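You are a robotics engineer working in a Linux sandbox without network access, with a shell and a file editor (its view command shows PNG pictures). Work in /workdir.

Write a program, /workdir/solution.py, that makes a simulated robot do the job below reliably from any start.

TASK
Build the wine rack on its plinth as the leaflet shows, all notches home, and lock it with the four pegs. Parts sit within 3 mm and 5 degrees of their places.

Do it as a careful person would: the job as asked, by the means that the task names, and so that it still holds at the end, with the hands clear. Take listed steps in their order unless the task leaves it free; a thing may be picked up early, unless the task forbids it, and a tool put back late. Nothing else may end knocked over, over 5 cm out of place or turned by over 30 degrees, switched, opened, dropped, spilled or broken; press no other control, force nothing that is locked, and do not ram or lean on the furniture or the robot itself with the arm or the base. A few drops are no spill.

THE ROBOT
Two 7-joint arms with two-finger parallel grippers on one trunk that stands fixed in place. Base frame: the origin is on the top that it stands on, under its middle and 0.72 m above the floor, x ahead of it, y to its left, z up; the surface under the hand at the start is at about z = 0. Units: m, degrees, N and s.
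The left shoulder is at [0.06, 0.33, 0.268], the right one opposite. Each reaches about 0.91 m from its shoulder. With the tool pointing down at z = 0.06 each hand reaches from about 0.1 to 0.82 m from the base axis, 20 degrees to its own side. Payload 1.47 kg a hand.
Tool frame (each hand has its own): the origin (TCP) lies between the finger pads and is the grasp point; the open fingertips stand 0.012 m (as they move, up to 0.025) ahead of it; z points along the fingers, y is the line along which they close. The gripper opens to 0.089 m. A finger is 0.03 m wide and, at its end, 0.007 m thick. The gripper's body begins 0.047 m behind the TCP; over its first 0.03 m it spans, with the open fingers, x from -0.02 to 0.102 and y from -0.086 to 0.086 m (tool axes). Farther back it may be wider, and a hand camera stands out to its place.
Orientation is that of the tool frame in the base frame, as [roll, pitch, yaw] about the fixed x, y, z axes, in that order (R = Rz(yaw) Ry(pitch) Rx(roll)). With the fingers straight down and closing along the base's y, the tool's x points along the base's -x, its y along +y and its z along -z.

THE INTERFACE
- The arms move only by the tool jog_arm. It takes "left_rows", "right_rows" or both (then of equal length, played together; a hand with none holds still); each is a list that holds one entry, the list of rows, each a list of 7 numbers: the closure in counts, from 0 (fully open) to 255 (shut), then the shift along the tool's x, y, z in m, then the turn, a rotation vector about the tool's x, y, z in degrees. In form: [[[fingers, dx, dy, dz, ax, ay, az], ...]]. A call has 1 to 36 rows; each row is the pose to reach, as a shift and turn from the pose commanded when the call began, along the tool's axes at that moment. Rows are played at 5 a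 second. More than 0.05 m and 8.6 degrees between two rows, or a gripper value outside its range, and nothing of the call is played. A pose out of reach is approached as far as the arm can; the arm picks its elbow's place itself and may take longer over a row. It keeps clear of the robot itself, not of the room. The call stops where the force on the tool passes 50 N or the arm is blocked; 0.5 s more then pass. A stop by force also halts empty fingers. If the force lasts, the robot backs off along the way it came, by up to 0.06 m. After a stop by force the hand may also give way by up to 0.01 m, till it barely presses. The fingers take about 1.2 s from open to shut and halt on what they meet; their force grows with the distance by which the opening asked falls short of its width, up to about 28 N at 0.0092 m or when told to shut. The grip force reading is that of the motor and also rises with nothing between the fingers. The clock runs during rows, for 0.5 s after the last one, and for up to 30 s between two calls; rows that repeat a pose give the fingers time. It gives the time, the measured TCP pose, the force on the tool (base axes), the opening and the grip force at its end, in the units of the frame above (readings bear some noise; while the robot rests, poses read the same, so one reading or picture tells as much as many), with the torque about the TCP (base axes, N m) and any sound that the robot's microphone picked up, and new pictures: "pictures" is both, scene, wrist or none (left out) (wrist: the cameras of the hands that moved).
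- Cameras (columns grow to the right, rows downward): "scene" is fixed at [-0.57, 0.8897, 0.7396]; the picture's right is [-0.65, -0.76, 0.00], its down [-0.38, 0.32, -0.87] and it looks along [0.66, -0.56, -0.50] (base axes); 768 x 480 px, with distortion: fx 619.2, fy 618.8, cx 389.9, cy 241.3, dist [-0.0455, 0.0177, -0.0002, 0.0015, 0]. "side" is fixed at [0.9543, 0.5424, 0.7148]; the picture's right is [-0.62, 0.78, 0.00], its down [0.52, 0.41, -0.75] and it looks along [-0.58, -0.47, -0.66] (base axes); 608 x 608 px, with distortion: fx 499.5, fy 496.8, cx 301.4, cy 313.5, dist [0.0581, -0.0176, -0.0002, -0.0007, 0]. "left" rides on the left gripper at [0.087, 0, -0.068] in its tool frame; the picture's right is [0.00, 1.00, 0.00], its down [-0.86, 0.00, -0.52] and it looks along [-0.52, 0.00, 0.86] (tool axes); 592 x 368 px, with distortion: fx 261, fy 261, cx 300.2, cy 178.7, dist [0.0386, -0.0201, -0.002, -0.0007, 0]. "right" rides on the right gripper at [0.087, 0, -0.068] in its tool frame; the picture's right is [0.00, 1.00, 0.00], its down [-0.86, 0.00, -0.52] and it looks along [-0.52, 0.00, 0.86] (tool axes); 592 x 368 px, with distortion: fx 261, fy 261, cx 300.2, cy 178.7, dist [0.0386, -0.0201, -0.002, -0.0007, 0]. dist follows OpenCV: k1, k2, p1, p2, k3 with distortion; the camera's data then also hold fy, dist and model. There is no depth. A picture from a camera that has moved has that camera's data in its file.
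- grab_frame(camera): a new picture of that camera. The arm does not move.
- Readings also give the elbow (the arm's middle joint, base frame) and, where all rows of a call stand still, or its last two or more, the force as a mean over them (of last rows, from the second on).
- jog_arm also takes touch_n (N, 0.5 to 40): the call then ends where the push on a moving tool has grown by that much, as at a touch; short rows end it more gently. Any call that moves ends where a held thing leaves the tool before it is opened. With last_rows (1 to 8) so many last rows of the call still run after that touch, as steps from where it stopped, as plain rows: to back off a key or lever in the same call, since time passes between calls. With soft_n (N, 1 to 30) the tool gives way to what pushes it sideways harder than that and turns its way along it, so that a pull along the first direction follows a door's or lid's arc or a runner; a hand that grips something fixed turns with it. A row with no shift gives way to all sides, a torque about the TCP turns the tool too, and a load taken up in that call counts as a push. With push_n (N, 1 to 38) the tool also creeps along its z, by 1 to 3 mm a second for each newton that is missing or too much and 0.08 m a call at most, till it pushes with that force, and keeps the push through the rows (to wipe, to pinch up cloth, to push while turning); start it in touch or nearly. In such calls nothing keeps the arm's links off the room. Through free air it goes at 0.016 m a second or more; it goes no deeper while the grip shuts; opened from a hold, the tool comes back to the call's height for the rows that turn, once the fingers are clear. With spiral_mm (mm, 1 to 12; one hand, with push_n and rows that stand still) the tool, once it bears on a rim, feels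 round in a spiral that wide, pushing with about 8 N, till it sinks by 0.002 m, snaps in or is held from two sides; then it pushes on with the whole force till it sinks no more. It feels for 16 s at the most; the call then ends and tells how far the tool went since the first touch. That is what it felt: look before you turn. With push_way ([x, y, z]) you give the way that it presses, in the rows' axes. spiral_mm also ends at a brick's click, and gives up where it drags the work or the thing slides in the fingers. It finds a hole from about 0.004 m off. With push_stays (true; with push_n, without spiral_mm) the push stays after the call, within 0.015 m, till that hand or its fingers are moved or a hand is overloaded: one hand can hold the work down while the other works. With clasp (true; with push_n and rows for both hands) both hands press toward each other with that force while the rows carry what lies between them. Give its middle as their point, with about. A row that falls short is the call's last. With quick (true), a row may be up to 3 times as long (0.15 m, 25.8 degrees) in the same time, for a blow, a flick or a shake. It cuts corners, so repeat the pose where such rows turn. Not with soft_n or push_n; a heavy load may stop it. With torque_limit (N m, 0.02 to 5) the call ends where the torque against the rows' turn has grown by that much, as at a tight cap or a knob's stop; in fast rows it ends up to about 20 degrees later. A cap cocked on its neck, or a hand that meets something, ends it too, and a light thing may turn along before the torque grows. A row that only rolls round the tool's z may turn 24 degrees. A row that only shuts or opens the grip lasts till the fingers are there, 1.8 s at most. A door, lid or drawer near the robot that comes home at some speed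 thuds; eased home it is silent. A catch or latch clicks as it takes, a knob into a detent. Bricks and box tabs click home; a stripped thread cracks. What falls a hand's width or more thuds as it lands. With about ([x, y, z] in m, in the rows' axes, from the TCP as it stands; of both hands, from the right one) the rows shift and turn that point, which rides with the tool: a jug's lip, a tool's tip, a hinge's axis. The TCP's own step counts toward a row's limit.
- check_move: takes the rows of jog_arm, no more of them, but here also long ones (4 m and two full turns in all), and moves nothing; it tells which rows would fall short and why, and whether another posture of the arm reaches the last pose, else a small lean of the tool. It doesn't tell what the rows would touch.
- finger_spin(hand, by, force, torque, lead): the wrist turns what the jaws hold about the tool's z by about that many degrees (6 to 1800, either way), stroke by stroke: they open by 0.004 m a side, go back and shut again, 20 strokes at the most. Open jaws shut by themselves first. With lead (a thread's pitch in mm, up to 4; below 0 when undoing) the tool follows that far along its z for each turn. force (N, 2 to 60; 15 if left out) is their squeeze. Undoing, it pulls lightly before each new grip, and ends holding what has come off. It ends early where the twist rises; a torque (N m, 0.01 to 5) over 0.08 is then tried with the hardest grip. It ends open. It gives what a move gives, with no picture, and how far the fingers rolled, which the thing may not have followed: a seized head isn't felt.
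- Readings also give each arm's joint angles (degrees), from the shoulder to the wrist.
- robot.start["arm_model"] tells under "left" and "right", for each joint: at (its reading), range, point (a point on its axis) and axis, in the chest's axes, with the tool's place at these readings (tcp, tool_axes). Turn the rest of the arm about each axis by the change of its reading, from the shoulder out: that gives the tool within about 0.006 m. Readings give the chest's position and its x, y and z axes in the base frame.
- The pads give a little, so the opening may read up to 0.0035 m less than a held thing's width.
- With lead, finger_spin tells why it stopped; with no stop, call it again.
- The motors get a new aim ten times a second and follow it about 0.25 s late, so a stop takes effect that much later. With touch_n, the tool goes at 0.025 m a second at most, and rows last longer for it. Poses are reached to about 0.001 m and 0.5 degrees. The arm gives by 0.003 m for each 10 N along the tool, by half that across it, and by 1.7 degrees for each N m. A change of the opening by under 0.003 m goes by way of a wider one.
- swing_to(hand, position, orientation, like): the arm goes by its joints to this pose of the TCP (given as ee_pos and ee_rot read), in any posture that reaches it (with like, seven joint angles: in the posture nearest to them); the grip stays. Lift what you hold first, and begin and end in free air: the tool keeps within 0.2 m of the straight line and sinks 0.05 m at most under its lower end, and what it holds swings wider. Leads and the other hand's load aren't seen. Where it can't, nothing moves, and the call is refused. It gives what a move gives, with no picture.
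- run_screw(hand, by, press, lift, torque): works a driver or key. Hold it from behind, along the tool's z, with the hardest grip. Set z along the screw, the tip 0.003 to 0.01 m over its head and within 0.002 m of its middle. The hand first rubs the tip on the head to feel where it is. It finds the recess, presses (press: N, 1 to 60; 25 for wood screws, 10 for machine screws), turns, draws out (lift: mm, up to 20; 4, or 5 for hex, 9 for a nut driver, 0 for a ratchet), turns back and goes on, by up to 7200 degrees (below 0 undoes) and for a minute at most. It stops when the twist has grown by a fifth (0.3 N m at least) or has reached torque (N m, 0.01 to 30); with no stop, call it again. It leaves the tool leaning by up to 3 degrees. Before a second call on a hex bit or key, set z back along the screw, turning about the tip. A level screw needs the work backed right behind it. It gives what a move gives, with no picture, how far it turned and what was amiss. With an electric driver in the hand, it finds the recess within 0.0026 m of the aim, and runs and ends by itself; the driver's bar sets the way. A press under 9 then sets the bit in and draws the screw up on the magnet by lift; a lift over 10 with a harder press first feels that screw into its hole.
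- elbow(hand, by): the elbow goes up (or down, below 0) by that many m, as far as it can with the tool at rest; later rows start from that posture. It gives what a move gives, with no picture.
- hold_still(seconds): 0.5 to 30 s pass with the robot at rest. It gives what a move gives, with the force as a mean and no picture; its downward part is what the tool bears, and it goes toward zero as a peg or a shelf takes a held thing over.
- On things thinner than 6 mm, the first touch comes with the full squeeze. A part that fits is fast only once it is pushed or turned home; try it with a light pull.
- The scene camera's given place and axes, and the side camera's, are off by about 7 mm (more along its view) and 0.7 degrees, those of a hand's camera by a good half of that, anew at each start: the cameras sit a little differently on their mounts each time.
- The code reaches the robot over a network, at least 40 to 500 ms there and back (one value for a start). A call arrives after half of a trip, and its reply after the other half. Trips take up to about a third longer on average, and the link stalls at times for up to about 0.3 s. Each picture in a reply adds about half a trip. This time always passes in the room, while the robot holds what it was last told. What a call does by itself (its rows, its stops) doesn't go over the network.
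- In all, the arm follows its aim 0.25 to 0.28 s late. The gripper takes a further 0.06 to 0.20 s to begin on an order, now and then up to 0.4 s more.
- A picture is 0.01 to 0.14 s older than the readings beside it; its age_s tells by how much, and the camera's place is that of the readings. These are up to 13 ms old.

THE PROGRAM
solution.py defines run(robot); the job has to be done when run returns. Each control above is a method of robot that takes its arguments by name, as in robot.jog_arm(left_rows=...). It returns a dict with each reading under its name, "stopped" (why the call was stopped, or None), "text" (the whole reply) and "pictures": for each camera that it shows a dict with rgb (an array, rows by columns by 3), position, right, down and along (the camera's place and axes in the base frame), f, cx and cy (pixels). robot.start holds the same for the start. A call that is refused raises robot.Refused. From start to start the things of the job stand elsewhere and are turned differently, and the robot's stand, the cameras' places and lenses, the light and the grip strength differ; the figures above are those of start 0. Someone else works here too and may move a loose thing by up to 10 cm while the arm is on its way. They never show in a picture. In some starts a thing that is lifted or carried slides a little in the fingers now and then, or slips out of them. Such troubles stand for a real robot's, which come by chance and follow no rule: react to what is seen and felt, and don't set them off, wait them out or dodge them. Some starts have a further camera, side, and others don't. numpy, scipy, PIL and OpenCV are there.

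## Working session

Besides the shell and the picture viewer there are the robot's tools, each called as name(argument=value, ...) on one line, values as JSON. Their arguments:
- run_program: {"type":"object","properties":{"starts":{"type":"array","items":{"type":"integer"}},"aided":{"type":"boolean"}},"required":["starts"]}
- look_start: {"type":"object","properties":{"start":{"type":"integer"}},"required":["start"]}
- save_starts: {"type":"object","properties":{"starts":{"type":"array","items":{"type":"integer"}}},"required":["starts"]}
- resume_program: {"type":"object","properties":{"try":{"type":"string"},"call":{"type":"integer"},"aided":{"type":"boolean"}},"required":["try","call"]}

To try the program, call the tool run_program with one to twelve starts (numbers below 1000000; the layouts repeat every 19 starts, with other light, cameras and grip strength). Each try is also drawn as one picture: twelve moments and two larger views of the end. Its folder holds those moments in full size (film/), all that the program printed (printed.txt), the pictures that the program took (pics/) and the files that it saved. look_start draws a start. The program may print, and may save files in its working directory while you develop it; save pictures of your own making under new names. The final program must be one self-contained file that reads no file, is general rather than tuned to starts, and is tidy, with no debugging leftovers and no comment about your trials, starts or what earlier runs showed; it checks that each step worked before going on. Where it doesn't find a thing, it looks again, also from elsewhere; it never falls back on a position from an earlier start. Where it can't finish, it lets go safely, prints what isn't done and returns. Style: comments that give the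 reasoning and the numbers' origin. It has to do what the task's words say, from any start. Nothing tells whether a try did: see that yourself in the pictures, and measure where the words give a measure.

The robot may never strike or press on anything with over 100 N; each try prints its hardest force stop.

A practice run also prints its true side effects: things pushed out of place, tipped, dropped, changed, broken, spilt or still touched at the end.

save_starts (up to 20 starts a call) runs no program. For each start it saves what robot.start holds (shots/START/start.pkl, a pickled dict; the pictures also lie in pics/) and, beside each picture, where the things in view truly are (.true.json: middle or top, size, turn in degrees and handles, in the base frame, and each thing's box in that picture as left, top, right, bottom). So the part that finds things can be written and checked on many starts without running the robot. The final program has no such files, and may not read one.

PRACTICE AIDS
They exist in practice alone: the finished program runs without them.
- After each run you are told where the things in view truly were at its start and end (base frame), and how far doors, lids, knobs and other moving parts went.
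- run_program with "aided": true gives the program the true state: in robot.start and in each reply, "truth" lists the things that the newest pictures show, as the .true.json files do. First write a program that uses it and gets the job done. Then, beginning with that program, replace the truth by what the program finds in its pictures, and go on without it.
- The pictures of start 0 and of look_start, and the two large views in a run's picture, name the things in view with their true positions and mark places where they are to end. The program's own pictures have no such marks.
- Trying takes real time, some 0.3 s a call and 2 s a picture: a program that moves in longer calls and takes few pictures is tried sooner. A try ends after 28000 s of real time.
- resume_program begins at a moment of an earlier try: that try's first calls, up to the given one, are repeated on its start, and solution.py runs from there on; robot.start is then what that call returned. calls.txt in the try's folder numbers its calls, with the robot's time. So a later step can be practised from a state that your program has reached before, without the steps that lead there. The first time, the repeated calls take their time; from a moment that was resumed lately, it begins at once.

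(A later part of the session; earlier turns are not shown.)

```bash
cd /workdir && ls -la . src dev runs | head -120
```

```text
.:
total 80
drwxr-xr-x  9 agent agent  4096 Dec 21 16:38 .
drwxr-xr-x 22 root  root   4096 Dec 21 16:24 ..
drwxr-xr-x  2 agent agent  4096 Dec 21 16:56 dev
-rw-r--r--  1 agent agent   810 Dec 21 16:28 dumptruth.py
drwxr-xr-x  2 agent agent  4096 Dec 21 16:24 pics
drwxr-xr-x 17 agent agent  4096 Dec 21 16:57 runs
drwxr-xr-x 21 agent agent  4096 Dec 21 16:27 shots
-rw-r--r--  1 agent agent 35934 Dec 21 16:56 solution.py
drwxr-xr-x  2 agent agent  4096 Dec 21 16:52 src
drwxr-xr-x  3 agent agent  4096 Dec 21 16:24 start0
drwxr-xr-x  3 agent agent  4096 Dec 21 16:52 v

dev:
total 88
drwxr-xr-x 2 agent agent  4096 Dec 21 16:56 .
drwxr-xr-x 9 agent agent  4096 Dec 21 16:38 ..
-rw-r--r-- 1 agent agent  1972 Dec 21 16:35 ba0.py
-rw-r--r-- 1 agent agent  1583 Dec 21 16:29 base0.py
-rw-r--r-- 1 agent agent  2171 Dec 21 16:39 base1.py
-rwxr-xr-x 1 agent agent   163 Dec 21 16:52 build.sh
-rw-r--r-- 1 agent agent  2042 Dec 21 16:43 cal.py
-rw-r--r-- 1 agent agent   293 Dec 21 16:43 cal0.pkl
-rw-r--r-- 1 agent agent   320 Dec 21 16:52 draw.py
-rw-r--r-- 1 agent agent 33239 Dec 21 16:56 k.py
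-rw-r--r-- 1 agent agent  1315 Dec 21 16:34 kin0.py
-rw-r--r-- 1 agent agent  1450 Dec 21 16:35 ortho.py
-rw-r--r-- 1 agent agent   612 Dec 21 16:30 sheet.py
-rw-r--r-- 1 agent agent  2695 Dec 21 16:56 x_survey.py

runs:
total 68
drwxr-xr-x 17 agent agent 4096 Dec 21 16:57 .
drwxr-xr-x  9 agent agent 4096 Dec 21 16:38 ..
drwxr-xr-x  4 agent agent 4096 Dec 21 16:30 002_start0
drwxr-xr-x  4 agent agent 4096 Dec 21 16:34 003_start0
drwxr-xr-x  4 agent agent 4096 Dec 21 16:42 004_start0
drwxr-xr-x  4 agent agent 4096 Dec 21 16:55 005_start0
drwxr-xr-x  4 agent agent 4096 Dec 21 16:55 005_start18
drwxr-xr-x  4 agent agent 4096 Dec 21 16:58 006_start0
drwxr-xr-x  4 agent agent 4096 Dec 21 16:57 006_start1
drwxr-xr-x  4 agent agent 4096 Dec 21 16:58 006_start2
drwxr-xr-x  4 agent agent 4096 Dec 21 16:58 006_start3
drwxr-xr-x  4 agent agent 4096 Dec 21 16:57 006_start4
drwxr-xr-x  4 agent agent 4096 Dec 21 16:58 006_start5
drwxr-xr-x  4 agent agent 4096 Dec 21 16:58 006_start6
drwxr-xr-x  4 agent agent 4096 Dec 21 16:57 006_start7
drwxr-xr-x  4 agent agent 4096 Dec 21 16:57 006_start8
drwxr-xr-x  4 agent agent 4096 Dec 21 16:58 006_start9

src:
total 48
drwxr-xr-x 2 agent agent  4096 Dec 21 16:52 .
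drwxr-xr-x 9 agent agent  4096 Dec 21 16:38 ..
-rw-r--r-- 1 agent agent  1778 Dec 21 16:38 10_math.py
-rw-r--r-- 1 agent agent  4798 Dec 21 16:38 20_kin.py
-rw-r--r-- 1 agent agent 10569 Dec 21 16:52 30_shapes.py
-rw-r--r-- 1 agent agent 16094 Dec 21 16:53 40_motion.py
```

```bash
cd /workdir && cat src/10_math.py src/20_kin.py src/30_shapes.py
```

```text
import itertools
import math

import cv2
import numpy as np
from scipy.spatial.transform import Rotation

X, Y, Z = np.eye(3)
HANDS = ("left", "right")


# ---------------------------------------------------------------- poses
# A pose is a 4 x 4 matrix; lengths are in metres, angles in degrees unless a name says otherwise.

def pose(position=(0, 0, 0), rotation=np.eye(3)):
    t = np.eye(4)
    t[:3, :3], t[:3, 3] = rotation, position
    return t


def shift(x=0.0, y=0.0, z=0.0):
    return pose((x, y, z))


def turn(axis, degrees):
    return pose(rotation=cv2.Rodrigues(np.asarray(axis, float) * math.radians(degrees))[0])


def twist(v):
    """The pose for a small motion: v holds a shift and a rotation vector in radians."""
    return pose(v[:3], cv2.Rodrigues(np.array(v[3:], float))[0])


def untwist(t):
    return np.r_[t[:3, 3], Rotation.from_matrix(t[:3, :3]).as_rotvec()]


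def inverse(t):
    return pose(-t[:3, :3].T @ t[:3, 3], t[:3, :3].T)


def apply(t, points):
    return np.asarray(points, float) @ t[:3, :3].T + t[:3, 3]


def unit(v):
    return v / np.maximum(np.linalg.norm(v, axis=-1, keepdims=True), 1e-12)


def flat(x, y, z, yaw):
    return shift(x, y, z) @ turn(Z, yaw)


def yaw_of(t):
    return math.degrees(math.atan2(t[1, 0], t[0, 0]))


def wrap(degrees, period=360.0):
    return (degrees + period / 2) % period - period / 2


def apart(a, b):
    """Distance and angle between two poses."""
    v = untwist(inverse(a) @ b)
    return np.linalg.norm(v[:3]), math.degrees(np.linalg.norm(v[3:]))


def blend(a, b, share):
    return a @ twist(untwist(inverse(a) @ b) * share)


def other(hand):
    return HANDS[1 - HANDS.index(hand)]


DOWN = pose(rotation=np.diag([1.0, -1.0, -1.0]))  # fingers straight down, hand camera toward +x


# ---------------------------------------------------------------- kinematics

def spin(axis, radians):
    """Rotation matrices about one axis for an array of angles."""
    k = np.cross(np.eye(3), axis)
    a = np.asarray(radians)[..., None, None]
    return np.eye(3) + np.sin(a) * k + (1 - np.cos(a)) * (k @ k)


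class Arm:
    """One arm's geometry, taken from arm_model and turned back to all joints at zero (stretched upward).

    The robot's own solver lets the elbow drift on long turns, so postures are chosen here, always with
    the elbow in the upright plane through the shoulder (third joint at zero)."""

    def __init__(self, model, chest):
        self.limits = np.array(model["range"], float)
        t, axes, points = chest, [], []
        for at, point, axis in zip(model["at"], model["point"], model["axis"]):
            axes.append(np.round(t[:3, :3] @ axis))  # at zero each axis lies along one of the base's
            points.append(apply(t, point))
            t = t @ shift(*point) @ turn(unit(np.array(axis)), -at) @ inverse(shift(*point))
        self.axes, self.points = np.array(axes), np.array(points)
        self.tool = pose(apply(t, model["tcp"]), np.round(t[:3, :3] @ np.array(model["tool_axes"]).T))
        self.shoulder = self.points[1]
        self.upper, self.fore = self.points[3] - self.points[1], self.points[5] - self.points[3]
        self.offset, _, self.length = self.tool[:3, 3] - self.points[5]

    def links(self, q):
        """For postures (n, 7): how each link has moved from its place at zero, (n, 7, 4, 4)."""
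        q = np.radians(np.atleast_2d(q))
        out, t = np.zeros((len(q), 7, 4, 4)), np.eye(4)
        for j in range(7):
            step = np.tile(np.eye(4), (len(q), 1, 1))
            step[:, :3, :3] = spin(self.axes[j], q[:, j])
            step[:, :3, 3] = self.points[j] - step[:, :3, :3] @ self.points[j]
            out[:, j] = t = t @ step
        return out

    def forward(self, q):
        return self.links(q)[:, 6] @ self.tool

    def _reach(self, wrist):
        """First, second and fourth joint (radians) for wrist centres, and the cosine of the elbow's bend."""
        d = wrist - self.shoulder
        a, b = np.linalg.norm(self.upper), np.linalg.norm(self.fore)
        lean_a, lean_b = math.atan2(self.upper[0], self.upper[2]), math.atan2(self.fore[0], self.fore[2])
        cosine = ((d ** 2).sum(-1) - a * a - b * b) / (2 * a * b)
        bend = np.arccos(np.clip(cosine, -1, 1))
        lift = np.arctan2(np.hypot(d[..., 0], d[..., 1]), d[..., 2])
        lift = lift - np.arctan2(b * np.sin(bend), a + b * np.cos(bend))
        return np.arctan2(d[..., 1], d[..., 0]), lift - lean_a, bend + lean_a - lean_b, cosine

    def postures(self, tool):
        """All postures for a tool pose that keep clear of joint ends and singular places.

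        The wrist centre lies on a circle round the tool's axis; it is right where the forearm lies in
        the plane of that axis and the centre, which a scan round the circle finds."""
        r, z = tool[:3, :3], tool[:3, 2]

        def trial(angle):
            out = np.cos(angle)[:, None] * r[:, 0] + np.sin(angle)[:, None] * r[:, 1]
            q1, q2, q4, cosine = self._reach(tool[:3, 3] - self.length * z - self.offset * out)
            forearm = np.c_[np.sin(q2 + q4) * np.cos(q1), np.sin(q2 + q4) * np.sin(q1), np.cos(q2 + q4)]
            across = np.cos(angle)[:, None] * r[:, 1] - np.sin(angle)[:, None] * r[:, 0]
            return (forearm * across).sum(1), q1, q2, q4, cosine, forearm, out, across

        angle = np.linspace(-np.pi, np.pi, 121) + 1e-4
        miss = trial(angle)[0]
        i = np.flatnonzero(miss[:-1] * miss[1:] < 0)
        angle = angle[i] + (angle[1] - angle[0]) * miss[i] / (miss[i] - miss[i + 1])
        miss, q1, q2, q4, cosine, forearm, out, across = trial(angle)
        level = np.c_[-np.sin(q1), np.cos(q1), 0 * q1]
        q5 = np.arctan2((np.cross(level, across) * forearm).sum(1), (level * across).sum(1))
        q6 = np.arctan2(-(forearm * out).sum(1), forearm @ z)
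        q7 = math.atan2(self.tool[1, 0], self.tool[0, 0]) + angle
        q = np.degrees(np.c_[q1, q2, 0 * q1, q4, q5, q6, -q7]) * self.axes.sum(1)
        q[:, 6] = wrap(q[:, 6])
        good = (cosine < 0.965) & (cosine > -1) & (abs(miss) < 0.01) & (abs(q[:, 5]) > 12)  # elbow bent by 15
        good &= ((q > self.limits[:, 0] + 6) & (q < self.limits[:, 1] - 6)).all(1)
        return q[good]

    def posture(self, tool, near=None):
        """The posture nearest to another, else the one with the least rolled forearm; None out of reach."""
        found = self.postures(tool)
        if not len(found):
            return None
        return found[np.argmin(abs(found[:, 4]) if near is None else abs(found - near).sum(1))]


# ---------------------------------------------------------------- the things
# All sizes were measured in rectified close-ups from the hand cameras. A wooden part has x along it, y across
# its thickness and z up, with the origin in the middle of its lower side.

THICK = 0.014
NOTCH_WIDTH, NOTCH_DEPTH = 0.0146, 0.010
RAIL_SPAN, SIDE_SPAN = 0.148, 0.065  # from the middle to the notches, on a rail and on the short parts
PLINTH_TOP, GROOVE_FLOOR = 0.021, 0.014
HOLDER_FLOOR = 0.006
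PEG_SHAFT, PEG_HEAD, PEG_RADIUS = 0.040, 0.014, 0.009


def line_marks(a, b, face, other_face, step):
    """Marks along a straight edge: rows of point, direction and the normals of the two faces that meet there."""
    a, b = np.array(a, float), np.array(b, float)
    count = max(2, round(np.linalg.norm(b - a) / step))
    return [np.r_[a + (b - a) * (i + 0.7) / (count + 0.4), unit(b - a), face, other_face] for i in range(count)]


def prism_marks(outline, y0, y1, step):
    """Marks on the edges of an outline in x and z (counter-clockwise) that is drawn out from y0 to y1."""
    corners = np.array([(x, 0.0, z) for x, z in outline])
    normals = np.cross(Y, unit(np.roll(corners, -1, 0) - corners))
    marks = []
    for a, b, normal, before in zip(corners, np.roll(corners, -1, 0), normals, np.roll(normals, 1, 0)):
        marks += line_marks(a + y0 * Y, b + y0 * Y, normal, -Y, step)
        marks += line_marks(a + y1 * Y, b + y1 * Y, normal, Y, step)
        if normal @ before < 0.9:  # a real corner, not a facet of a curve
            marks += line_marks(a + y0 * Y, a + y1 * Y, normal, before, min(step, (y1 - y0) / 3))
    return marks


def box_marks(box, step):
    x0, x1, y0, y1, z0, z1 = box
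    return prism_marks([(x0, z0), (x1, z0), (x1, z1), (x0, z1)], y0, y1, step)


def hole_marks(x, y, z, radius=0.004):
    outward = [np.array([math.cos(a), math.sin(a), 0]) for a in np.arange(8) * np.pi / 4]
    return [np.r_[np.array([x, y, z]) + radius * d, np.cross(Z, d), Z, -d] for d in outward]


class Shape:
    """A kind of thing: its colour, marks on its edges for the cameras, and boxes that fill it."""

    def __init__(self, name, colour, marks, boxes):
        self.name, self.colour, self.marks = name, colour, np.array(marks)
        self.boxes = np.array(boxes, float).reshape(-1, 3, 2)
        self.low, self.high = self.boxes[..., 0].min(0), self.boxes[..., 1].max(0)
        self.middle = (self.low + self.high) / 2

    def marks_from(self, eye):
        return self.marks[(((eye - self.marks[:, :3])[:, None] * self.marks[:, 6:].reshape(-1, 2, 3)).sum(2) > 0).any(1)]

    def distance(self, points):
        """Distance of points in the shape's own frame from it, below zero inside."""
        over = np.maximum(self.boxes[..., 0] - points[..., None, :], points[..., None, :] - self.boxes[..., 1])
        return (np.linalg.norm(np.maximum(over, 0), axis=-1) + np.minimum(over.max(-1), 0)).min(-1)

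    def balls(self):
        """Balls (x, y, z, radius) that stand for the part while it is carried."""
        xs = np.linspace(self.low[0] + 0.006, self.high[0] - 0.006, round(self.high[0] / 0.009))
        zs = np.linspace(0.006, self.high[2] - 0.006, round(self.high[2] / 0.02) + 1)
        points = np.array([(x, 0, z) for x in xs for z in zs])
        points = points[self.distance(points) < 0]
        return np.c_[points, np.full(len(points), THICK / 2)]


class Peg(Shape):
    """Round about z, with the origin under the head and the tip toward -z."""

    def __init__(self):
        self.outline = np.array([(0.0024, -0.039), (0.0036, -0.030), (0.0036, 0.0), (PEG_RADIUS, 0.0),
                                 (PEG_RADIUS, 0.0115), (0.0065, PEG_HEAD)])
        super().__init__("peg", "yellow", [], [(-0.003, 0.003, -0.003, 0.003, -PEG_SHAFT, 0),
                                               (-0.0075, 0.0075, -0.0075, 0.0075, 0, PEG_HEAD)])

    def marks_from(self, eye):
        """A round thing's outline moves with the eye: two lines along shaft and head, and the rims."""
        toward = unit(eye * (1, 1, 0))
        side, marks = np.cross(Z, toward), []
        for (r0, z0), (r1, z1) in self.outline[:5].reshape(-1, 2)[[[0, 1], [1, 2], [3, 4]]]:
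            for s in (side, -side):
                marks += line_marks(r0 * s + z0 * Z, r1 * s + z1 * Z, toward, unit(s - 0.5 * toward), 0.003)
        for (radius, z), end in ((self.outline[3], -Z), (self.outline[5], Z), ((0.002, -PEG_SHAFT), -Z)):
            for angle in np.radians((-50, -25, 0, 25, 50) if radius > 0.005 else (-20, 0, 20)):
                d = (toward * math.cos(angle) + side * math.sin(angle)) * (-1 if (eye - z * Z) @ end > 0 else 1)
                marks.append(np.r_[radius * d + z * Z, np.cross(Z, d), end, d])
        return np.array(marks)

    def balls(self):
        return np.array([(0, 0, 0.007, 0.009)] + [(0, 0, z, 0.0037) for z in np.linspace(-0.036, -0.004, 6)])


def wooden_part(name, colour, half, height, span, below, above, bevel=False, scallops=(), holes=False):
    """A board of the kit, from its half length and height and what is cut into it."""
    a, b = span - NOTCH_WIDTH / 2, span + NOTCH_WIDTH / 2
    lower = [(a, 0), (a, NOTCH_DEPTH), (b, NOTCH_DEPTH), (b, 0)] if below else []
    upper = [(b, height), (b, height - NOTCH_DEPTH), (a, height - NOTCH_DEPTH), (a, height)] if above else []
    end = [(half, 0), (half, height - 0.010), (half - 0.011, height)] if bevel else [(half, 0), (half, height)]
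    right = lower + end + upper
    radius, rim = 0.0424, 0.036  # a scallop is 72 mm wide and 20 mm deep
    arcs = [(c + x, height - 0.020 + radius - math.sqrt(radius ** 2 - x * x))
            for c in scallops for x in np.linspace(rim, -rim, 7)]
    marks = prism_marks(right + arcs + [(-x, z) for x, z in right[::-1]], -THICK / 2, THICK / 2, 0.008)
    web = (NOTCH_DEPTH * below, height - NOTCH_DEPTH * above)
    pieces = [(-a, a, 0, height - 0.020 * bool(scallops))]
    for s in (-1, 1):
        pieces += [(*sorted((s * a, s * b)), *web), (*sorted((s * b, s * half)), 0, height - 0.005 * bevel)]
        if scallops:
            pieces += [(*sorted((s * x0, s * x1)), 0, z) for x0, x1, z in
                       ((0.036, 0.054, height), (0.025, 0.065, 0.032), (0.126, a, height), (0.115, a, 0.032))]
        if holes:
            marks += hole_marks(s * span, 0, web[1])
    return Shape(name, colour, marks, [(x0, x1, -THICK / 2, THICK / 2, z0, z1) for x0, x1, z0, z1 in pieces])


def plinth_shape():
    """x runs along the rails. The grooves are 15 x 181 mm."""
    marks = box_marks((-0.178, 0.178, -0.104, 0.104, 0, PLINTH_TOP), 0.012)
    boxes = [(-0.178, 0.178, -0.104, 0.104, 0, GROOVE_FLOOR), (-0.1404, 0.1404, -0.104, 0.104, 0, PLINTH_TOP)]
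    for s in (-1, 1):
        boxes += [(*sorted((s * 0.1556, s * 0.178)), -0.104, 0.104, 0, PLINTH_TOP),
                  (-0.178, 0.178, *sorted((s * 0.0906, s * 0.104)), 0, PLINTH_TOP)]
        for t in (-1, 1):
            x, y = s * RAIL_SPAN, t * 0.0906
            marks += line_marks((x - 0.0076, y, PLINTH_TOP), (x + 0.0076, y, PLINTH_TOP), Z, -t * Y, 0.005)
    return Shape("plinth", "yellow", marks, boxes)


def leaflet_shape():
    """A 423 x 305 mm board that leans back (toward +y) at 60 degrees from its lower edge, on a foot."""
    up = np.array([0, 0.5, 0.866])
    face, half, top = np.cross(X, up), 0.2115 * X, 0.305 * up
    marks = line_marks(-half, half, face, -up, 0.02) + line_marks(top - half, top + half, face, up, 0.02)
    marks += line_marks(half, top + half, face, X, 0.02) + line_marks(-half, top - half, face, -X, 0.02)
    boxes = [(-0.212, 0.212, z * 0.577, 0.192 - 0.13 * z, z, z + 0.0102) for z in np.arange(26) * 0.0102]
    return Shape("leaflet", "white", marks, boxes)


def bench_shape():
    """The table (1.30 x 0.78 m) with the wall at its +x end and the 0.15 m partition along its +y side.

    Behind the partition there is another table, whose things are lower than it."""
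    marks = line_marks((-0.65, -0.391, 0), (0.65, -0.391, 0), Z, -Y, 0.04)
    marks += line_marks((-0.65, 0.391, 0), (0.65, 0.391, 0), Z, Y, 0.04)
    marks += line_marks((-0.65, -0.391, 0), (-0.65, 0.391, 0), Z, -X, 0.04)
    marks += line_marks((0.65, -0.391, 0), (0.65, 0.391, 0), Z, X, 0.04)
    return Shape("bench", "table", marks, [(-0.65, 0.65, -0.391, 0.391, -0.2, 0), (-0.65, 0.66, 0.391, 0.41, 0, 0.15),
                                           (0.68, 1.0, -2, 2, -0.2, 2), (-0.65, 0.66, 0.41, 1.0, -0.2, 0.0)])


def holder_shape(name, slots, pitch, lug_at, lug_top):
    """A plate with two rows of lugs (16 mm wide, at y = +-lug_at) between which parts stand."""
    half, side = (slots - 1) * pitch / 2 + 0.019, lug_at + 0.008
    boxes = [(-half, half, -side, side, 0, HOLDER_FLOOR)]
    walls = [-half] + [(i - (slots - 1) / 2) * pitch + s * 0.0082 for i in range(slots) for s in (-1, 1)] + [half]
    boxes += [(x0, x1, y - 0.008, y + 0.008, HOLDER_FLOOR, lug_top)
              for x0, x1 in zip(walls[::2], walls[1::2]) for y in (-lug_at, lug_at)]
    marks = box_marks(boxes[0], 0.015) + [m for b in boxes[1:] for m in box_marks(b, 0.02) if m[2] > lug_top - 1e-6]
    return Shape(name, "grey", marks, boxes)


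RUNNER = wooden_part("runner", "red", 0.090, 0.030, SIDE_SPAN, False, True)
PANEL = wooden_part("side panel", "red", 0.090, 0.106, SIDE_SPAN, True, True)
BAR = wooden_part("top bar", "brown", 0.090, 0.034, SIDE_SPAN, True, False, bevel=True, holes=True)
RAIL = wooden_part("rail", "yellow", 0.172, 0.044, RAIL_SPAN, True, True, scallops=(0.09, 0, -0.09), holes=True)
PEG, PLINTH, LEAFLET, BENCH = Peg(), plinth_shape(), leaflet_shape(), bench_shape()
BLOCK = Shape("peg block", "grey", box_marks((-0.1, 0.1, -0.014, 0.014, 0, 0.032), 0.012),
              [(-0.1, 0.1, -0.014, 0.014, 0, 0.032)])
HOLDERS = (holder_shape("rail holder", 6, 0.042, 0.090, 0.016), holder_shape("bar holder", 4, 0.042, 0.042, 0.014),
           holder_shape("panel holder", 4, 0.052, 0.044, 0.022))
LAYERS = (RUNNER, RAIL, PANEL, RAIL, PANEL, RAIL, BAR)  # steps 2 to 8 of the leaflet, two parts each


class Body:
    """One thing in the room. `on_rack` is its pose in the plinth's frame once it is built in."""

    def __init__(self, shape, where):
        self.shape, self.pose, self.on_rack = shape, where, None

    @property
    def middle(self):
        return apply(self.pose, self.shape.middle)

    def distance(self, points):
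        return self.shape.distance(apply(inverse(self.pose), points))

    def __str__(self):
        return "%s at (%.3f, %.3f, %.3f)" % (self.shape.name, *self.middle)
```

```bash
cd /workdir && cat src/40_motion.py dev/build.sh dev/x_survey.py
```

```text
# ---------------------------------------------------------------- the robot's own shape, as balls (x, y, z, radius)

OPEN = 0.0888
# The camera mast between the arms: foot, bracket and the pole that leans backward.
MAST = np.array([(0, 0, z, 0.062) for z in (0, 0.04)] + [(x, 0, 0.10, 0.042) for x in np.arange(-0.1, 0.07, 0.03)]
                + [(-0.26 * (z - 0.12), 0, z, 0.03) for z in np.arange(0.14, 0.8, 0.035)])


def tip_ahead(gap):
    """How far the fingertips stand ahead of the TCP: each swings on a 55 mm link, upright at an 18 mm gap."""
    return math.sqrt(0.055 ** 2 - (gap / 2 - 0.009) ** 2) - 0.0299


def counts_for(gap):
    return float(np.clip(255 * (1 - gap / 0.089), 0, 255))


def finger_boxes(gap):
    """Pads (7 mm thick), their backs (13 mm) and the knuckles, in the tool's frame."""
    tip, g = tip_ahead(gap), gap / 2
    sizes = ((0.016, g, g + 0.007, tip - 0.040, tip), (0.010, g, g + 0.013, tip - 0.040, tip - 0.011),
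             (0.015, g + 0.002, g + 0.018, tip - 0.070, tip - 0.037), (0.009, g + 0.01, g + 0.036, tip - 0.07, tip - 0.046))
    return np.array([[(-x, x), sorted((s * y0, s * y1)), (z0, z1)] for x, y0, y1, z0, z1 in sizes for s in (-1, 1)])


def hand_balls(gap):
    tip, g = tip_ahead(gap), gap / 2
    balls = [(0.092, 0, -0.083, 0.024), (0.06, 0, -0.105, 0.014), (-0.045, 0, -0.09, 0.023), (-0.045, 0, -0.11, 0.023)]
    for s in (-1, 1):
        balls += [(x, s * (g + 0.0035), tip - back, 0.0035) for x in (-0.012, -0.004, 0.004, 0.012)
                  for back in (0.0035, 0.011, 0.02, 0.03)]
        balls += [(x, s * (g + 0.007), tip - back, 0.0065) for x in (-0.004, 0.004) for back in (0.016, 0.026, 0.036)]
        balls += [(x, s * (g + 0.010), tip - back, 0.010) for x in (-0.006, 0.006) for back in (0.047, 0.06)]
        balls += [(0, s * (g + 0.026), tip - 0.058, 0.011), (0, s * (0.042 + 0.6 * g), -0.045, 0.018)]
        balls += [(x, s * y, -0.062, 0.018) for x in (-0.013, 0.013) for y in (0.013, 0.039)]
        balls += [(0, s * 0.021, z, 0.037) for z in (-0.095, -0.135)]
    return np.array(balls)


def arm_balls(arm):
    """Balls on the links at zero, and the link of each. The joint housings bulge to one side by up to 0.13 m."""
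    shoulder, elbow, wrist = arm.points[[1, 3, 5]]
    rows = [(0, shoulder, 0, (0.01, -0.07), 0, 0.058), (1, shoulder, 0, (0, -0.072), 0.065, 0.053),
            (1, shoulder, 0, (0, -0.06), 0.125, 0.053), (1, shoulder, 0, (0,), 0.185, 0.050),
            (2, shoulder, 0.015, (0,), 0.24, 0.050), (2, elbow, 0, (0.01, -0.04, -0.08), 0, 0.052),
            (3, elbow, -0.045, (0, -0.07), 0.045, 0.052), (3, elbow, -0.0775, (0, -0.04), 0.095, 0.052),
            (4, wrist, 0, (0,), -0.18, 0.046), (4, wrist, 0, (0.01,), -0.125, 0.046), (4, wrist, 0, (0.035,), -0.065, 0.047),
            (4, wrist, 0, (0, 0.05), 0, 0.047), (5, wrist, -0.04, (0,), 0, 0.046), (5, wrist, -0.076, (0,), -0.01, 0.05),
            (5, wrist, -0.076, (0,), 0.04, 0.045), (5, wrist, -0.076, (0,), 0.085, 0.05)]
    balls = np.array([(link, *(origin + (x, y, z)), r) for link, origin, x, ys, z, r in rows for y in ys])
    return balls[:, 1:], balls[:, 0].astype(int)


def column_balls(arm):
    """The column under a shoulder, with its flange and the plugs behind it."""
    x, y, _ = arm.shoulder
    return np.array([(x, y, z, 0.052) for z in np.arange(0.02, 0.24, 0.035)] + [(x - 0.07, y, 0.02, 0.03)]
                    + [(x + 0.052 * math.cos(a), y + 0.052 * math.sin(a), 0, 0.013) for a in np.arange(0, 6.2, 0.35)])


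def between_balls(centres, radii, balls):
    """Least gap of each set of balls (n, m, 3) from fixed balls."""
    square = (centres ** 2).sum(-1)[..., None] + (balls[:, :3] ** 2).sum(-1) - 2 * centres @ balls[:, :3].T
    return (np.sqrt(np.maximum(square, 0)) - radii[:, None] - balls[:, 3]).min((1, 2))


class Trouble(Exception):
    """A step did not work; the text says what was seen or felt."""


class Mover:
    """Moves the arms through a room of known bodies without touching them."""

    ROOM = 0.022  # kept free on the way: the balls' fit, the bodies' places and the arm's lag are each good to 7 mm

    def __init__(self, robot):
        self.robot, self.last = robot, robot.start
        chest = pose(robot.start["chest position"], np.round(robot.start["chest axes"]).T)
        self.arms = {h: Arm(robot.start["arm_model"][h], chest) for h in HANDS}
        self.arm_balls = {h: arm_balls(self.arms[h]) for h in HANDS}
        self.fixed = np.vstack([MAST] + [column_balls(arm) for arm in self.arms.values()])
        self.aim = {h: self.tool(h) for h in HANDS}  # the commanded pose, from which rows are counted
        self.counts = {h: counts_for(self.gap(h)) for h in HANDS}
        self.held = {h: None for h in HANDS}  # (body, its pose in the tool's frame)
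        self.bodies = []
        self.random = np.random.default_rng(0)

    # ---- readings

    def tool(self, hand):
        rotation = Rotation.from_euler("xyz", self.last[hand + "_ee_rot"], degrees=True).as_matrix()
        return pose(self.last[hand + "_ee_pos"], rotation)

    def joints(self, hand):
        return np.array(self.last[hand + "_joint angles"], float)

    def gap(self, hand):
        return float(self.last[hand + "_finger_gap"])

    def force(self, hand):
        return np.array(self.last[hand + "_wrist_force"], float)

    # ---- clearance

    def balls(self, hand, postures, gap=None, load=None):
        """Centres (n, m, 3) and radii of an arm's balls, with the hand and its load; and how many are the arm's."""
        links = self.arms[hand].links(postures)
        on_arm, link = self.arm_balls[hand]
        on_tool = hand_balls(self.gap(hand) if gap is None else gap)
        if load is not None:
            carried = load[0].shape.balls()
            on_tool = np.vstack([on_tool, np.c_[apply(load[1], carried[:, :3]), carried[:, 3]]])
        tools = links[:, 6] @ self.arms[hand].tool
        centres = [np.einsum("nmij,mj->nmi", links[:, link, :3, :3], on_arm[:, :3]) + links[..., :3, 3][:, link],
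                   on_tool[:, :3] @ tools[:, :3, :3].transpose(0, 2, 1) + tools[:, None, :3, 3]]
        return np.concatenate(centres, 1), np.r_[on_arm[:, 3], on_tool[:, 3]], len(on_arm)

    def balls_now(self, hand):
        centres, radii, _ = self.balls(hand, self.joints(hand), load=self.held[hand])
        return np.c_[centres[0], radii]

    def clearance(self, hand, postures, gap=None, load=None, skip=(), bodies=None, idle=False):
        """For each posture the least gap to the bodies, the robot's fixed parts and, with `idle`, the other arm.

        Gaps over 40 mm all count as 40 mm."""
        centres, radii, on_arm = self.balls(hand, postures, gap, load)
        link = self.arm_balls[hand][1]
        least = np.full(len(centres), 0.04)
        for body in self.bodies if bodies is None else bodies:
            if body in skip or any(h and body is h[0] for h in (load, *self.held.values())):
                continue
            local = apply(inverse(body.pose), centres)
            near = np.maximum(body.shape.low - local, local - body.shape.high).max(-1) < radii + 0.04
            if near.any():
                which, ball = np.nonzero(near)
                np.minimum.at(least, which, body.shape.distance(local[near]) - radii[ball])
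        outer = np.r_[link >= 2, np.ones(len(radii) - on_arm, bool)]
        least = np.minimum(least, between_balls(centres[:, outer], radii[outer], self.fixed))
        for own in np.flatnonzero(link <= 1):  # the hand and its load against the arm's own shoulder and upper arm
            gaps = np.linalg.norm(centres[:, on_arm:] - centres[:, own, None], axis=-1) - radii[on_arm:] - radii[own]
            least = np.minimum(least, gaps.min(1))
        if idle:  # 15 mm more, since the robot refuses a way that its own check finds too near
            least = np.minimum(least, between_balls(centres, radii, self.balls_now(other(hand))) - 0.015)
        return least

    # ---- ways by the joints

    @staticmethod
    def steps(a, b):
        """Postures from a to b, about 20 mm apart at the hand."""
        count = int(abs(b - a) @ (0.6, 0.6, 0.5, 0.5, 0.3, 0.3, 0.2) / 1.5) + 2
        return np.linspace(a, b, count)

    def route(self, hand, start, goal, load=None, idle=False, avoid=None):
        """Postures by which to get from one to another with straight joint moves, or None.

        The direct way is tried first, then ways over raised, drawn-in postures, then over random ones."""
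        def gaps(postures):
            found = self.clearance(hand, postures, load=load, idle=idle)
            if avoid is not None:
                found = np.minimum(found, between_balls(*self.balls(hand, postures, load=load)[:2], avoid) - 0.015)
            return found

        ends = gaps(np.array([start, goal]))
        nodes = [start, goal]
        floors = [min(self.ROOM, end - 0.002) for end in ends]  # a tight end may be left, but not made tighter
        known = {}

        def free(i, j):
            if (i, j) not in known:
                way = self.steps(nodes[i], nodes[j])
                along = np.minimum(np.arange(len(way)) / 5, 1)
                need = np.minimum(floors[i] + (self.ROOM - floors[i]) * along, floors[j] + (self.ROOM - floors[j]) * along[::-1])
                known[i, j] = known[j, i] = all((gaps(way[k::4]) >= need[k::4]).all() for k in (2, 0, 1, 3) if k < len(way))
            return known[i, j]

        for attempt in range(4):
            if attempt:
                extra = []
                for share, (lean, bend) in itertools.product((0, 0.5, 1), ((-5, 85), (-25, 115), (-45, 135), (10, 60))):
                    q = start + (goal - start) * share
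                    extra.append([q[0], lean, 0, bend, q[4] * (attempt == 1), 180 - lean - bend, q[6]])
                if attempt > 1:
                    extra = np.array(extra * 2) + self.random.normal(size=(24, 7)) * (25, 12, 0, 12, 10, 20, 50)
                extra = np.clip(extra, self.arms[hand].limits[:, 0] + 8, self.arms[hand].limits[:, 1] - 8)
                extra = extra[gaps(extra) >= self.ROOM]
                nodes += list(extra)
                floors += [self.ROOM] * len(extra)
            for _ in range(40):
                path = self._shortest(np.array(nodes), known)
                if path is None:
                    break
                if all(free(i, j) for i, j in zip(path, path[1:])):
                    return [nodes[i] for i in path]
        return None

    @staticmethod
    def _shortest(nodes, known):
        """The shortest chain from node 0 to node 1 over links that are not known to be blocked."""
        cost = np.linalg.norm((nodes[:, None] - nodes) * (1, 1, 1, 1, 0.5, 0.5, 0.3), axis=-1) + 15
        for (i, j), free in known.items():
            if not free:
                cost[i, j] = np.inf
        total, before = np.r_[0, np.full(len(nodes) - 1, np.inf)], np.zeros(len(nodes), int)
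        for _ in range(5):
            reach = total[:, None] + cost
            better = reach.min(0) < total
            total[better], before[better] = reach.min(0)[better], reach.argmin(0)[better]
        if not np.isfinite(total[1]):
            return None
        path = [1]
        while path[-1]:
            path.append(before[path[-1]])
        return path[::-1]

    def make_way(self, hand, postures, load=None, sight=None):
        """Moves the other arm off the given postures of this one, and off the balls `sight`, if it is near them."""
        idle = other(hand)
        centres, radii, _ = self.balls(hand, postures, load=load)
        big = radii > 0.006
        swept = np.c_[centres[:, big].reshape(-1, 3), np.tile(radii[big], len(centres))]
        swept = swept[np.unique(np.round(swept / 0.025), axis=0, return_index=True)[1]]  # one ball to a 25 mm cell
        if sight is not None:
            swept = np.vstack([swept, sight])

        def room(q):
            return between_balls(*self.balls(idle, q, load=self.held[idle])[:2], swept)

        now = self.joints(idle)
        if room(now)[0] > 0.06:
            return
        rests = np.array([(q1, lean, 0, bend, 0, 180 - lean - bend, np.clip(now[6], -100, 100))
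                          for q1 in range(-110, 111, 20) for lean, bend in ((-40, 125), (-20, 110), (-55, 120), (-25, 75))], float)
        rests = rests[self.clearance(idle, rests, load=self.held[idle]) > 0.03]
        for rest in rests[np.argsort(abs(rests - now).sum(1) / 3000 - np.minimum(room(rests), 0.16))][:6]:
            way = self.route(idle, now, rest, self.held[idle], idle=True)
            if way is not None:
                self.follow(idle, way)
                return

    def go(self, hand, goal, then=(), sight=None):
        """Takes an arm to a posture; the other arm first makes way for that and for the postures in `then`."""
        way = self.route(hand, self.joints(hand), goal, self.held[hand])
        if way is not None:
            postures = np.vstack([self.steps(a, b)[::2] for a, b in zip(way, way[1:])] + [goal, *then])
            self.make_way(hand, postures, self.held[hand], sight)
            if between_balls(*self.balls(hand, postures, load=self.held[hand])[:2], self.balls_now(other(hand))).min() < 0.03:
                way = self.route(hand, self.joints(hand), goal, self.held[hand], idle=True)
        if way is None:
            raise Trouble("no free way for the %s arm" % hand)
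        self.follow(hand, way)

    def follow(self, hand, way):
        for a, b in zip(way, way[1:]):
            self._swing(hand, a, b)

    def _swing(self, hand, a, b):
        """One straight joint move, halved until the tool's arc is well inside what swing_to allows."""
        if abs(a - b).max() < 0.3:
            return
        tools = self.arms[hand].forward(np.linspace(a, b, 9))
        arc = tools[:, :3, 3]
        bulge = np.linalg.norm(arc - np.linspace(arc[0], arc[-1], 9), axis=1).max()
        if bulge > 0.12 or arc[:, 2].min() < arc[[0, -1], 2].min() - 0.03:
            self._swing(hand, a, (a + b) / 2)
            self._swing(hand, (a + b) / 2, b)
            return
        angles = Rotation.from_matrix(tools[-1, :3, :3]).as_euler("xyz", degrees=True)
        try:
            self.last = self.robot.swing_to(hand=hand, position=arc[-1].tolist(), orientation=angles.tolist(), like=b.tolist())
        except self.robot.Refused as refusal:
            raise Trouble("the %s arm's swing was refused: %s" % (hand, refusal))
        self._arrived(hand, tools[-1])
        if self.last["stopped"]:
            raise Trouble("the %s arm's swing stopped: %s" % (hand, self.last["stopped"]))

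    # ---- straight moves of the tool

    def line_postures(self, hand, tools, near=None):
        """Postures that follow tool poses without a jump, or None."""
        out = []
        for tool in tools:
            q = self.arms[hand].posture(tool, out[-1] if out else near)
            if q is None or (out and abs(q - out[-1]).max() > 45):
                return None
            out.append(q)
        return np.array(out)

    def _arrived(self, hand, aim):
        distance, angle = apart(aim, self.tool(hand))
        lost = self.last["stopped"] or distance > 0.015 or angle > 5
        self.aim[hand] = self.tool(hand) if lost else aim

    def line(self, hand, target=None, gap=None, pace=0.03, rest=0, **options):
        """Moves the tool straight to a pose, `pace` metres to a row; returns why the call stopped, or None."""
        target = self.aim[hand] if target is None else target
        if gap is not None:
            self.counts[hand] = counts_for(gap)
        v = untwist(inverse(self.aim[hand]) @ target)
        v[3:] = np.degrees(v[3:])
        count = min(36 - rest, max(1, math.ceil(max(np.linalg.norm(v[:3]) / pace, np.linalg.norm(v[3:]) / 6))))
        rows = [[self.counts[hand], *(v * min(i, count) / count).tolist()] for i in range(1, count + rest + 1)]
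        self.last = self.robot.jog_arm(**{hand + "_rows": [rows]}, **options)
        self._arrived(hand, target)
        return self.last["stopped"]
#!/bin/bash
# build.sh extra.py -> solution.py = src/*.py + extra ; dev/k.py = src only
cd /workdir; cat src/[0-8]*.py > dev/k.py; cat dev/k.py "$@" > solution.py

import pickle,time,json
MOUNT=pose((0.0867,-0.0001,-0.0679),np.array([[0,1,0],[-0.856,0,-0.517],[-0.517,0,0.856]]).T)
def run(robot):
    m=Mover(robot); log=[]; t0=time.time()
    def snap(h,tag):
        o=robot.grab_frame(camera=h)
        log.append((h,{k:v for k,v in m.last.items() if k not in('pictures','truth','arm_model')},o['pictures'][h],tag))
    def view(h,cam,yaws,tilt,tag):
        for yaw in yaws:
            T=turn(Z,yaw)@DOWN@turn(Y,31.1-tilt); T[:3,3]=np.array(cam)-(T@MOUNT)[:3,3]
            q=m.arms[h].posture(T)
            if q is None or m.clearance(h,q)[0]<0.025: continue
            sight=np.array([(cam[0],cam[1],z,r) for z,r in((0.4,0.1),(0.25,0.2))])
            try: m.go(h,q,sight=sight)
            except Trouble as e: print('TROUBLE',tag,e); continue
            print(tag,h,yaw,m.joints(h).round(),np.round(m.joints(h)-q),m.last['clock']); snap(h,tag); return
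        print('no view',h,tag)
    up=[max(0.03,0.38-m.tool(h)[2,3]) for h in HANDS]
    for h,u in zip(HANDS,up): m.line(h,shift(0,0,u)@m.aim[h],pace=0.04)
    ext=[max(0.485,(s*m.balls_now(h)[:,1]+m.balls_now(h)[:,3]).max()+0.005) for h,s in zip(HANDS,(1,-1))]
    m.bodies=[Body(Shape('unseen',None,[],[(0.215,2,-2,2,-1,0.28),(-2,2,ext[0],2,-1,2),(-2,2,-2,-ext[1],-1,2)]),np.eye(4))]
    for h,s in zip(HANDS,(1,-1)):
        view(h,(0.50,s*0.28,0.52),[s*y for y in(-90,-70,-110)],22,'a')
        view(h,(0.58,s*0.05,0.52),[s*y for y in(0,-20,20)],0,'b')
        view(h,(0.30,s*0.02,0.55),[s*y for y in(-130,-110,-150)],0,'c')
    tr=[t for f in('scene','side') for t in json.load(open(f'/workdir/shots/{int(__import__("os").getcwd().split("start")[-1])%19}/pics/000_{f}.true.json'))['things']]
    p=np.array([t['centre'] for t in tr if t['name']=='side panel']).mean(0); famB=[t['yaw'] for t in tr if t['name']=='side panel'][0]!=0
    T=flat(p[0],p[1],0,180*famB)@shift(-0.469,0.365,0)
    bench=Body(BENCH,T@flat(0.336,-0.05,0,-90))
    m.bodies=[bench,Body(LEAFLET,T@flat(0.526,0.3335,0,-90)),Body(Shape('unseen',None,[],[(-0.65,0.65,-0.39,0.39,0,0.13)]),bench.pose)]
    cells=[apply(bench.pose,(x,y,0)) for x in(-0.45,0,0.42) for y in(-0.2,0.15)]
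    for h,s in zip(HANDS[::-1],(-1,1)):
        for k,c in enumerate(cells):
            d=[np.linalg.norm((c-m.arms[g].shoulder)[:2]) for g in (h,other(h))]
            if d[0]>d[1]: continue
            v=(c-m.arms[h].shoulder)*(1,1,0); az=math.degrees(math.atan2(v[1],v[0]))
            c=m.arms[h].shoulder*(1,1,0)+unit(v)*np.clip(d[0],0.30,0.64)+(0,0,0.45)
            view(h,c,[az+o for o in ((60,-60,0,110,-110) if k%2 else (-60,60,0,-110,110))],0,f'g{k}')
    pickle.dump(log,open('log.pkl','wb')); print('real',time.time()-t0)
```

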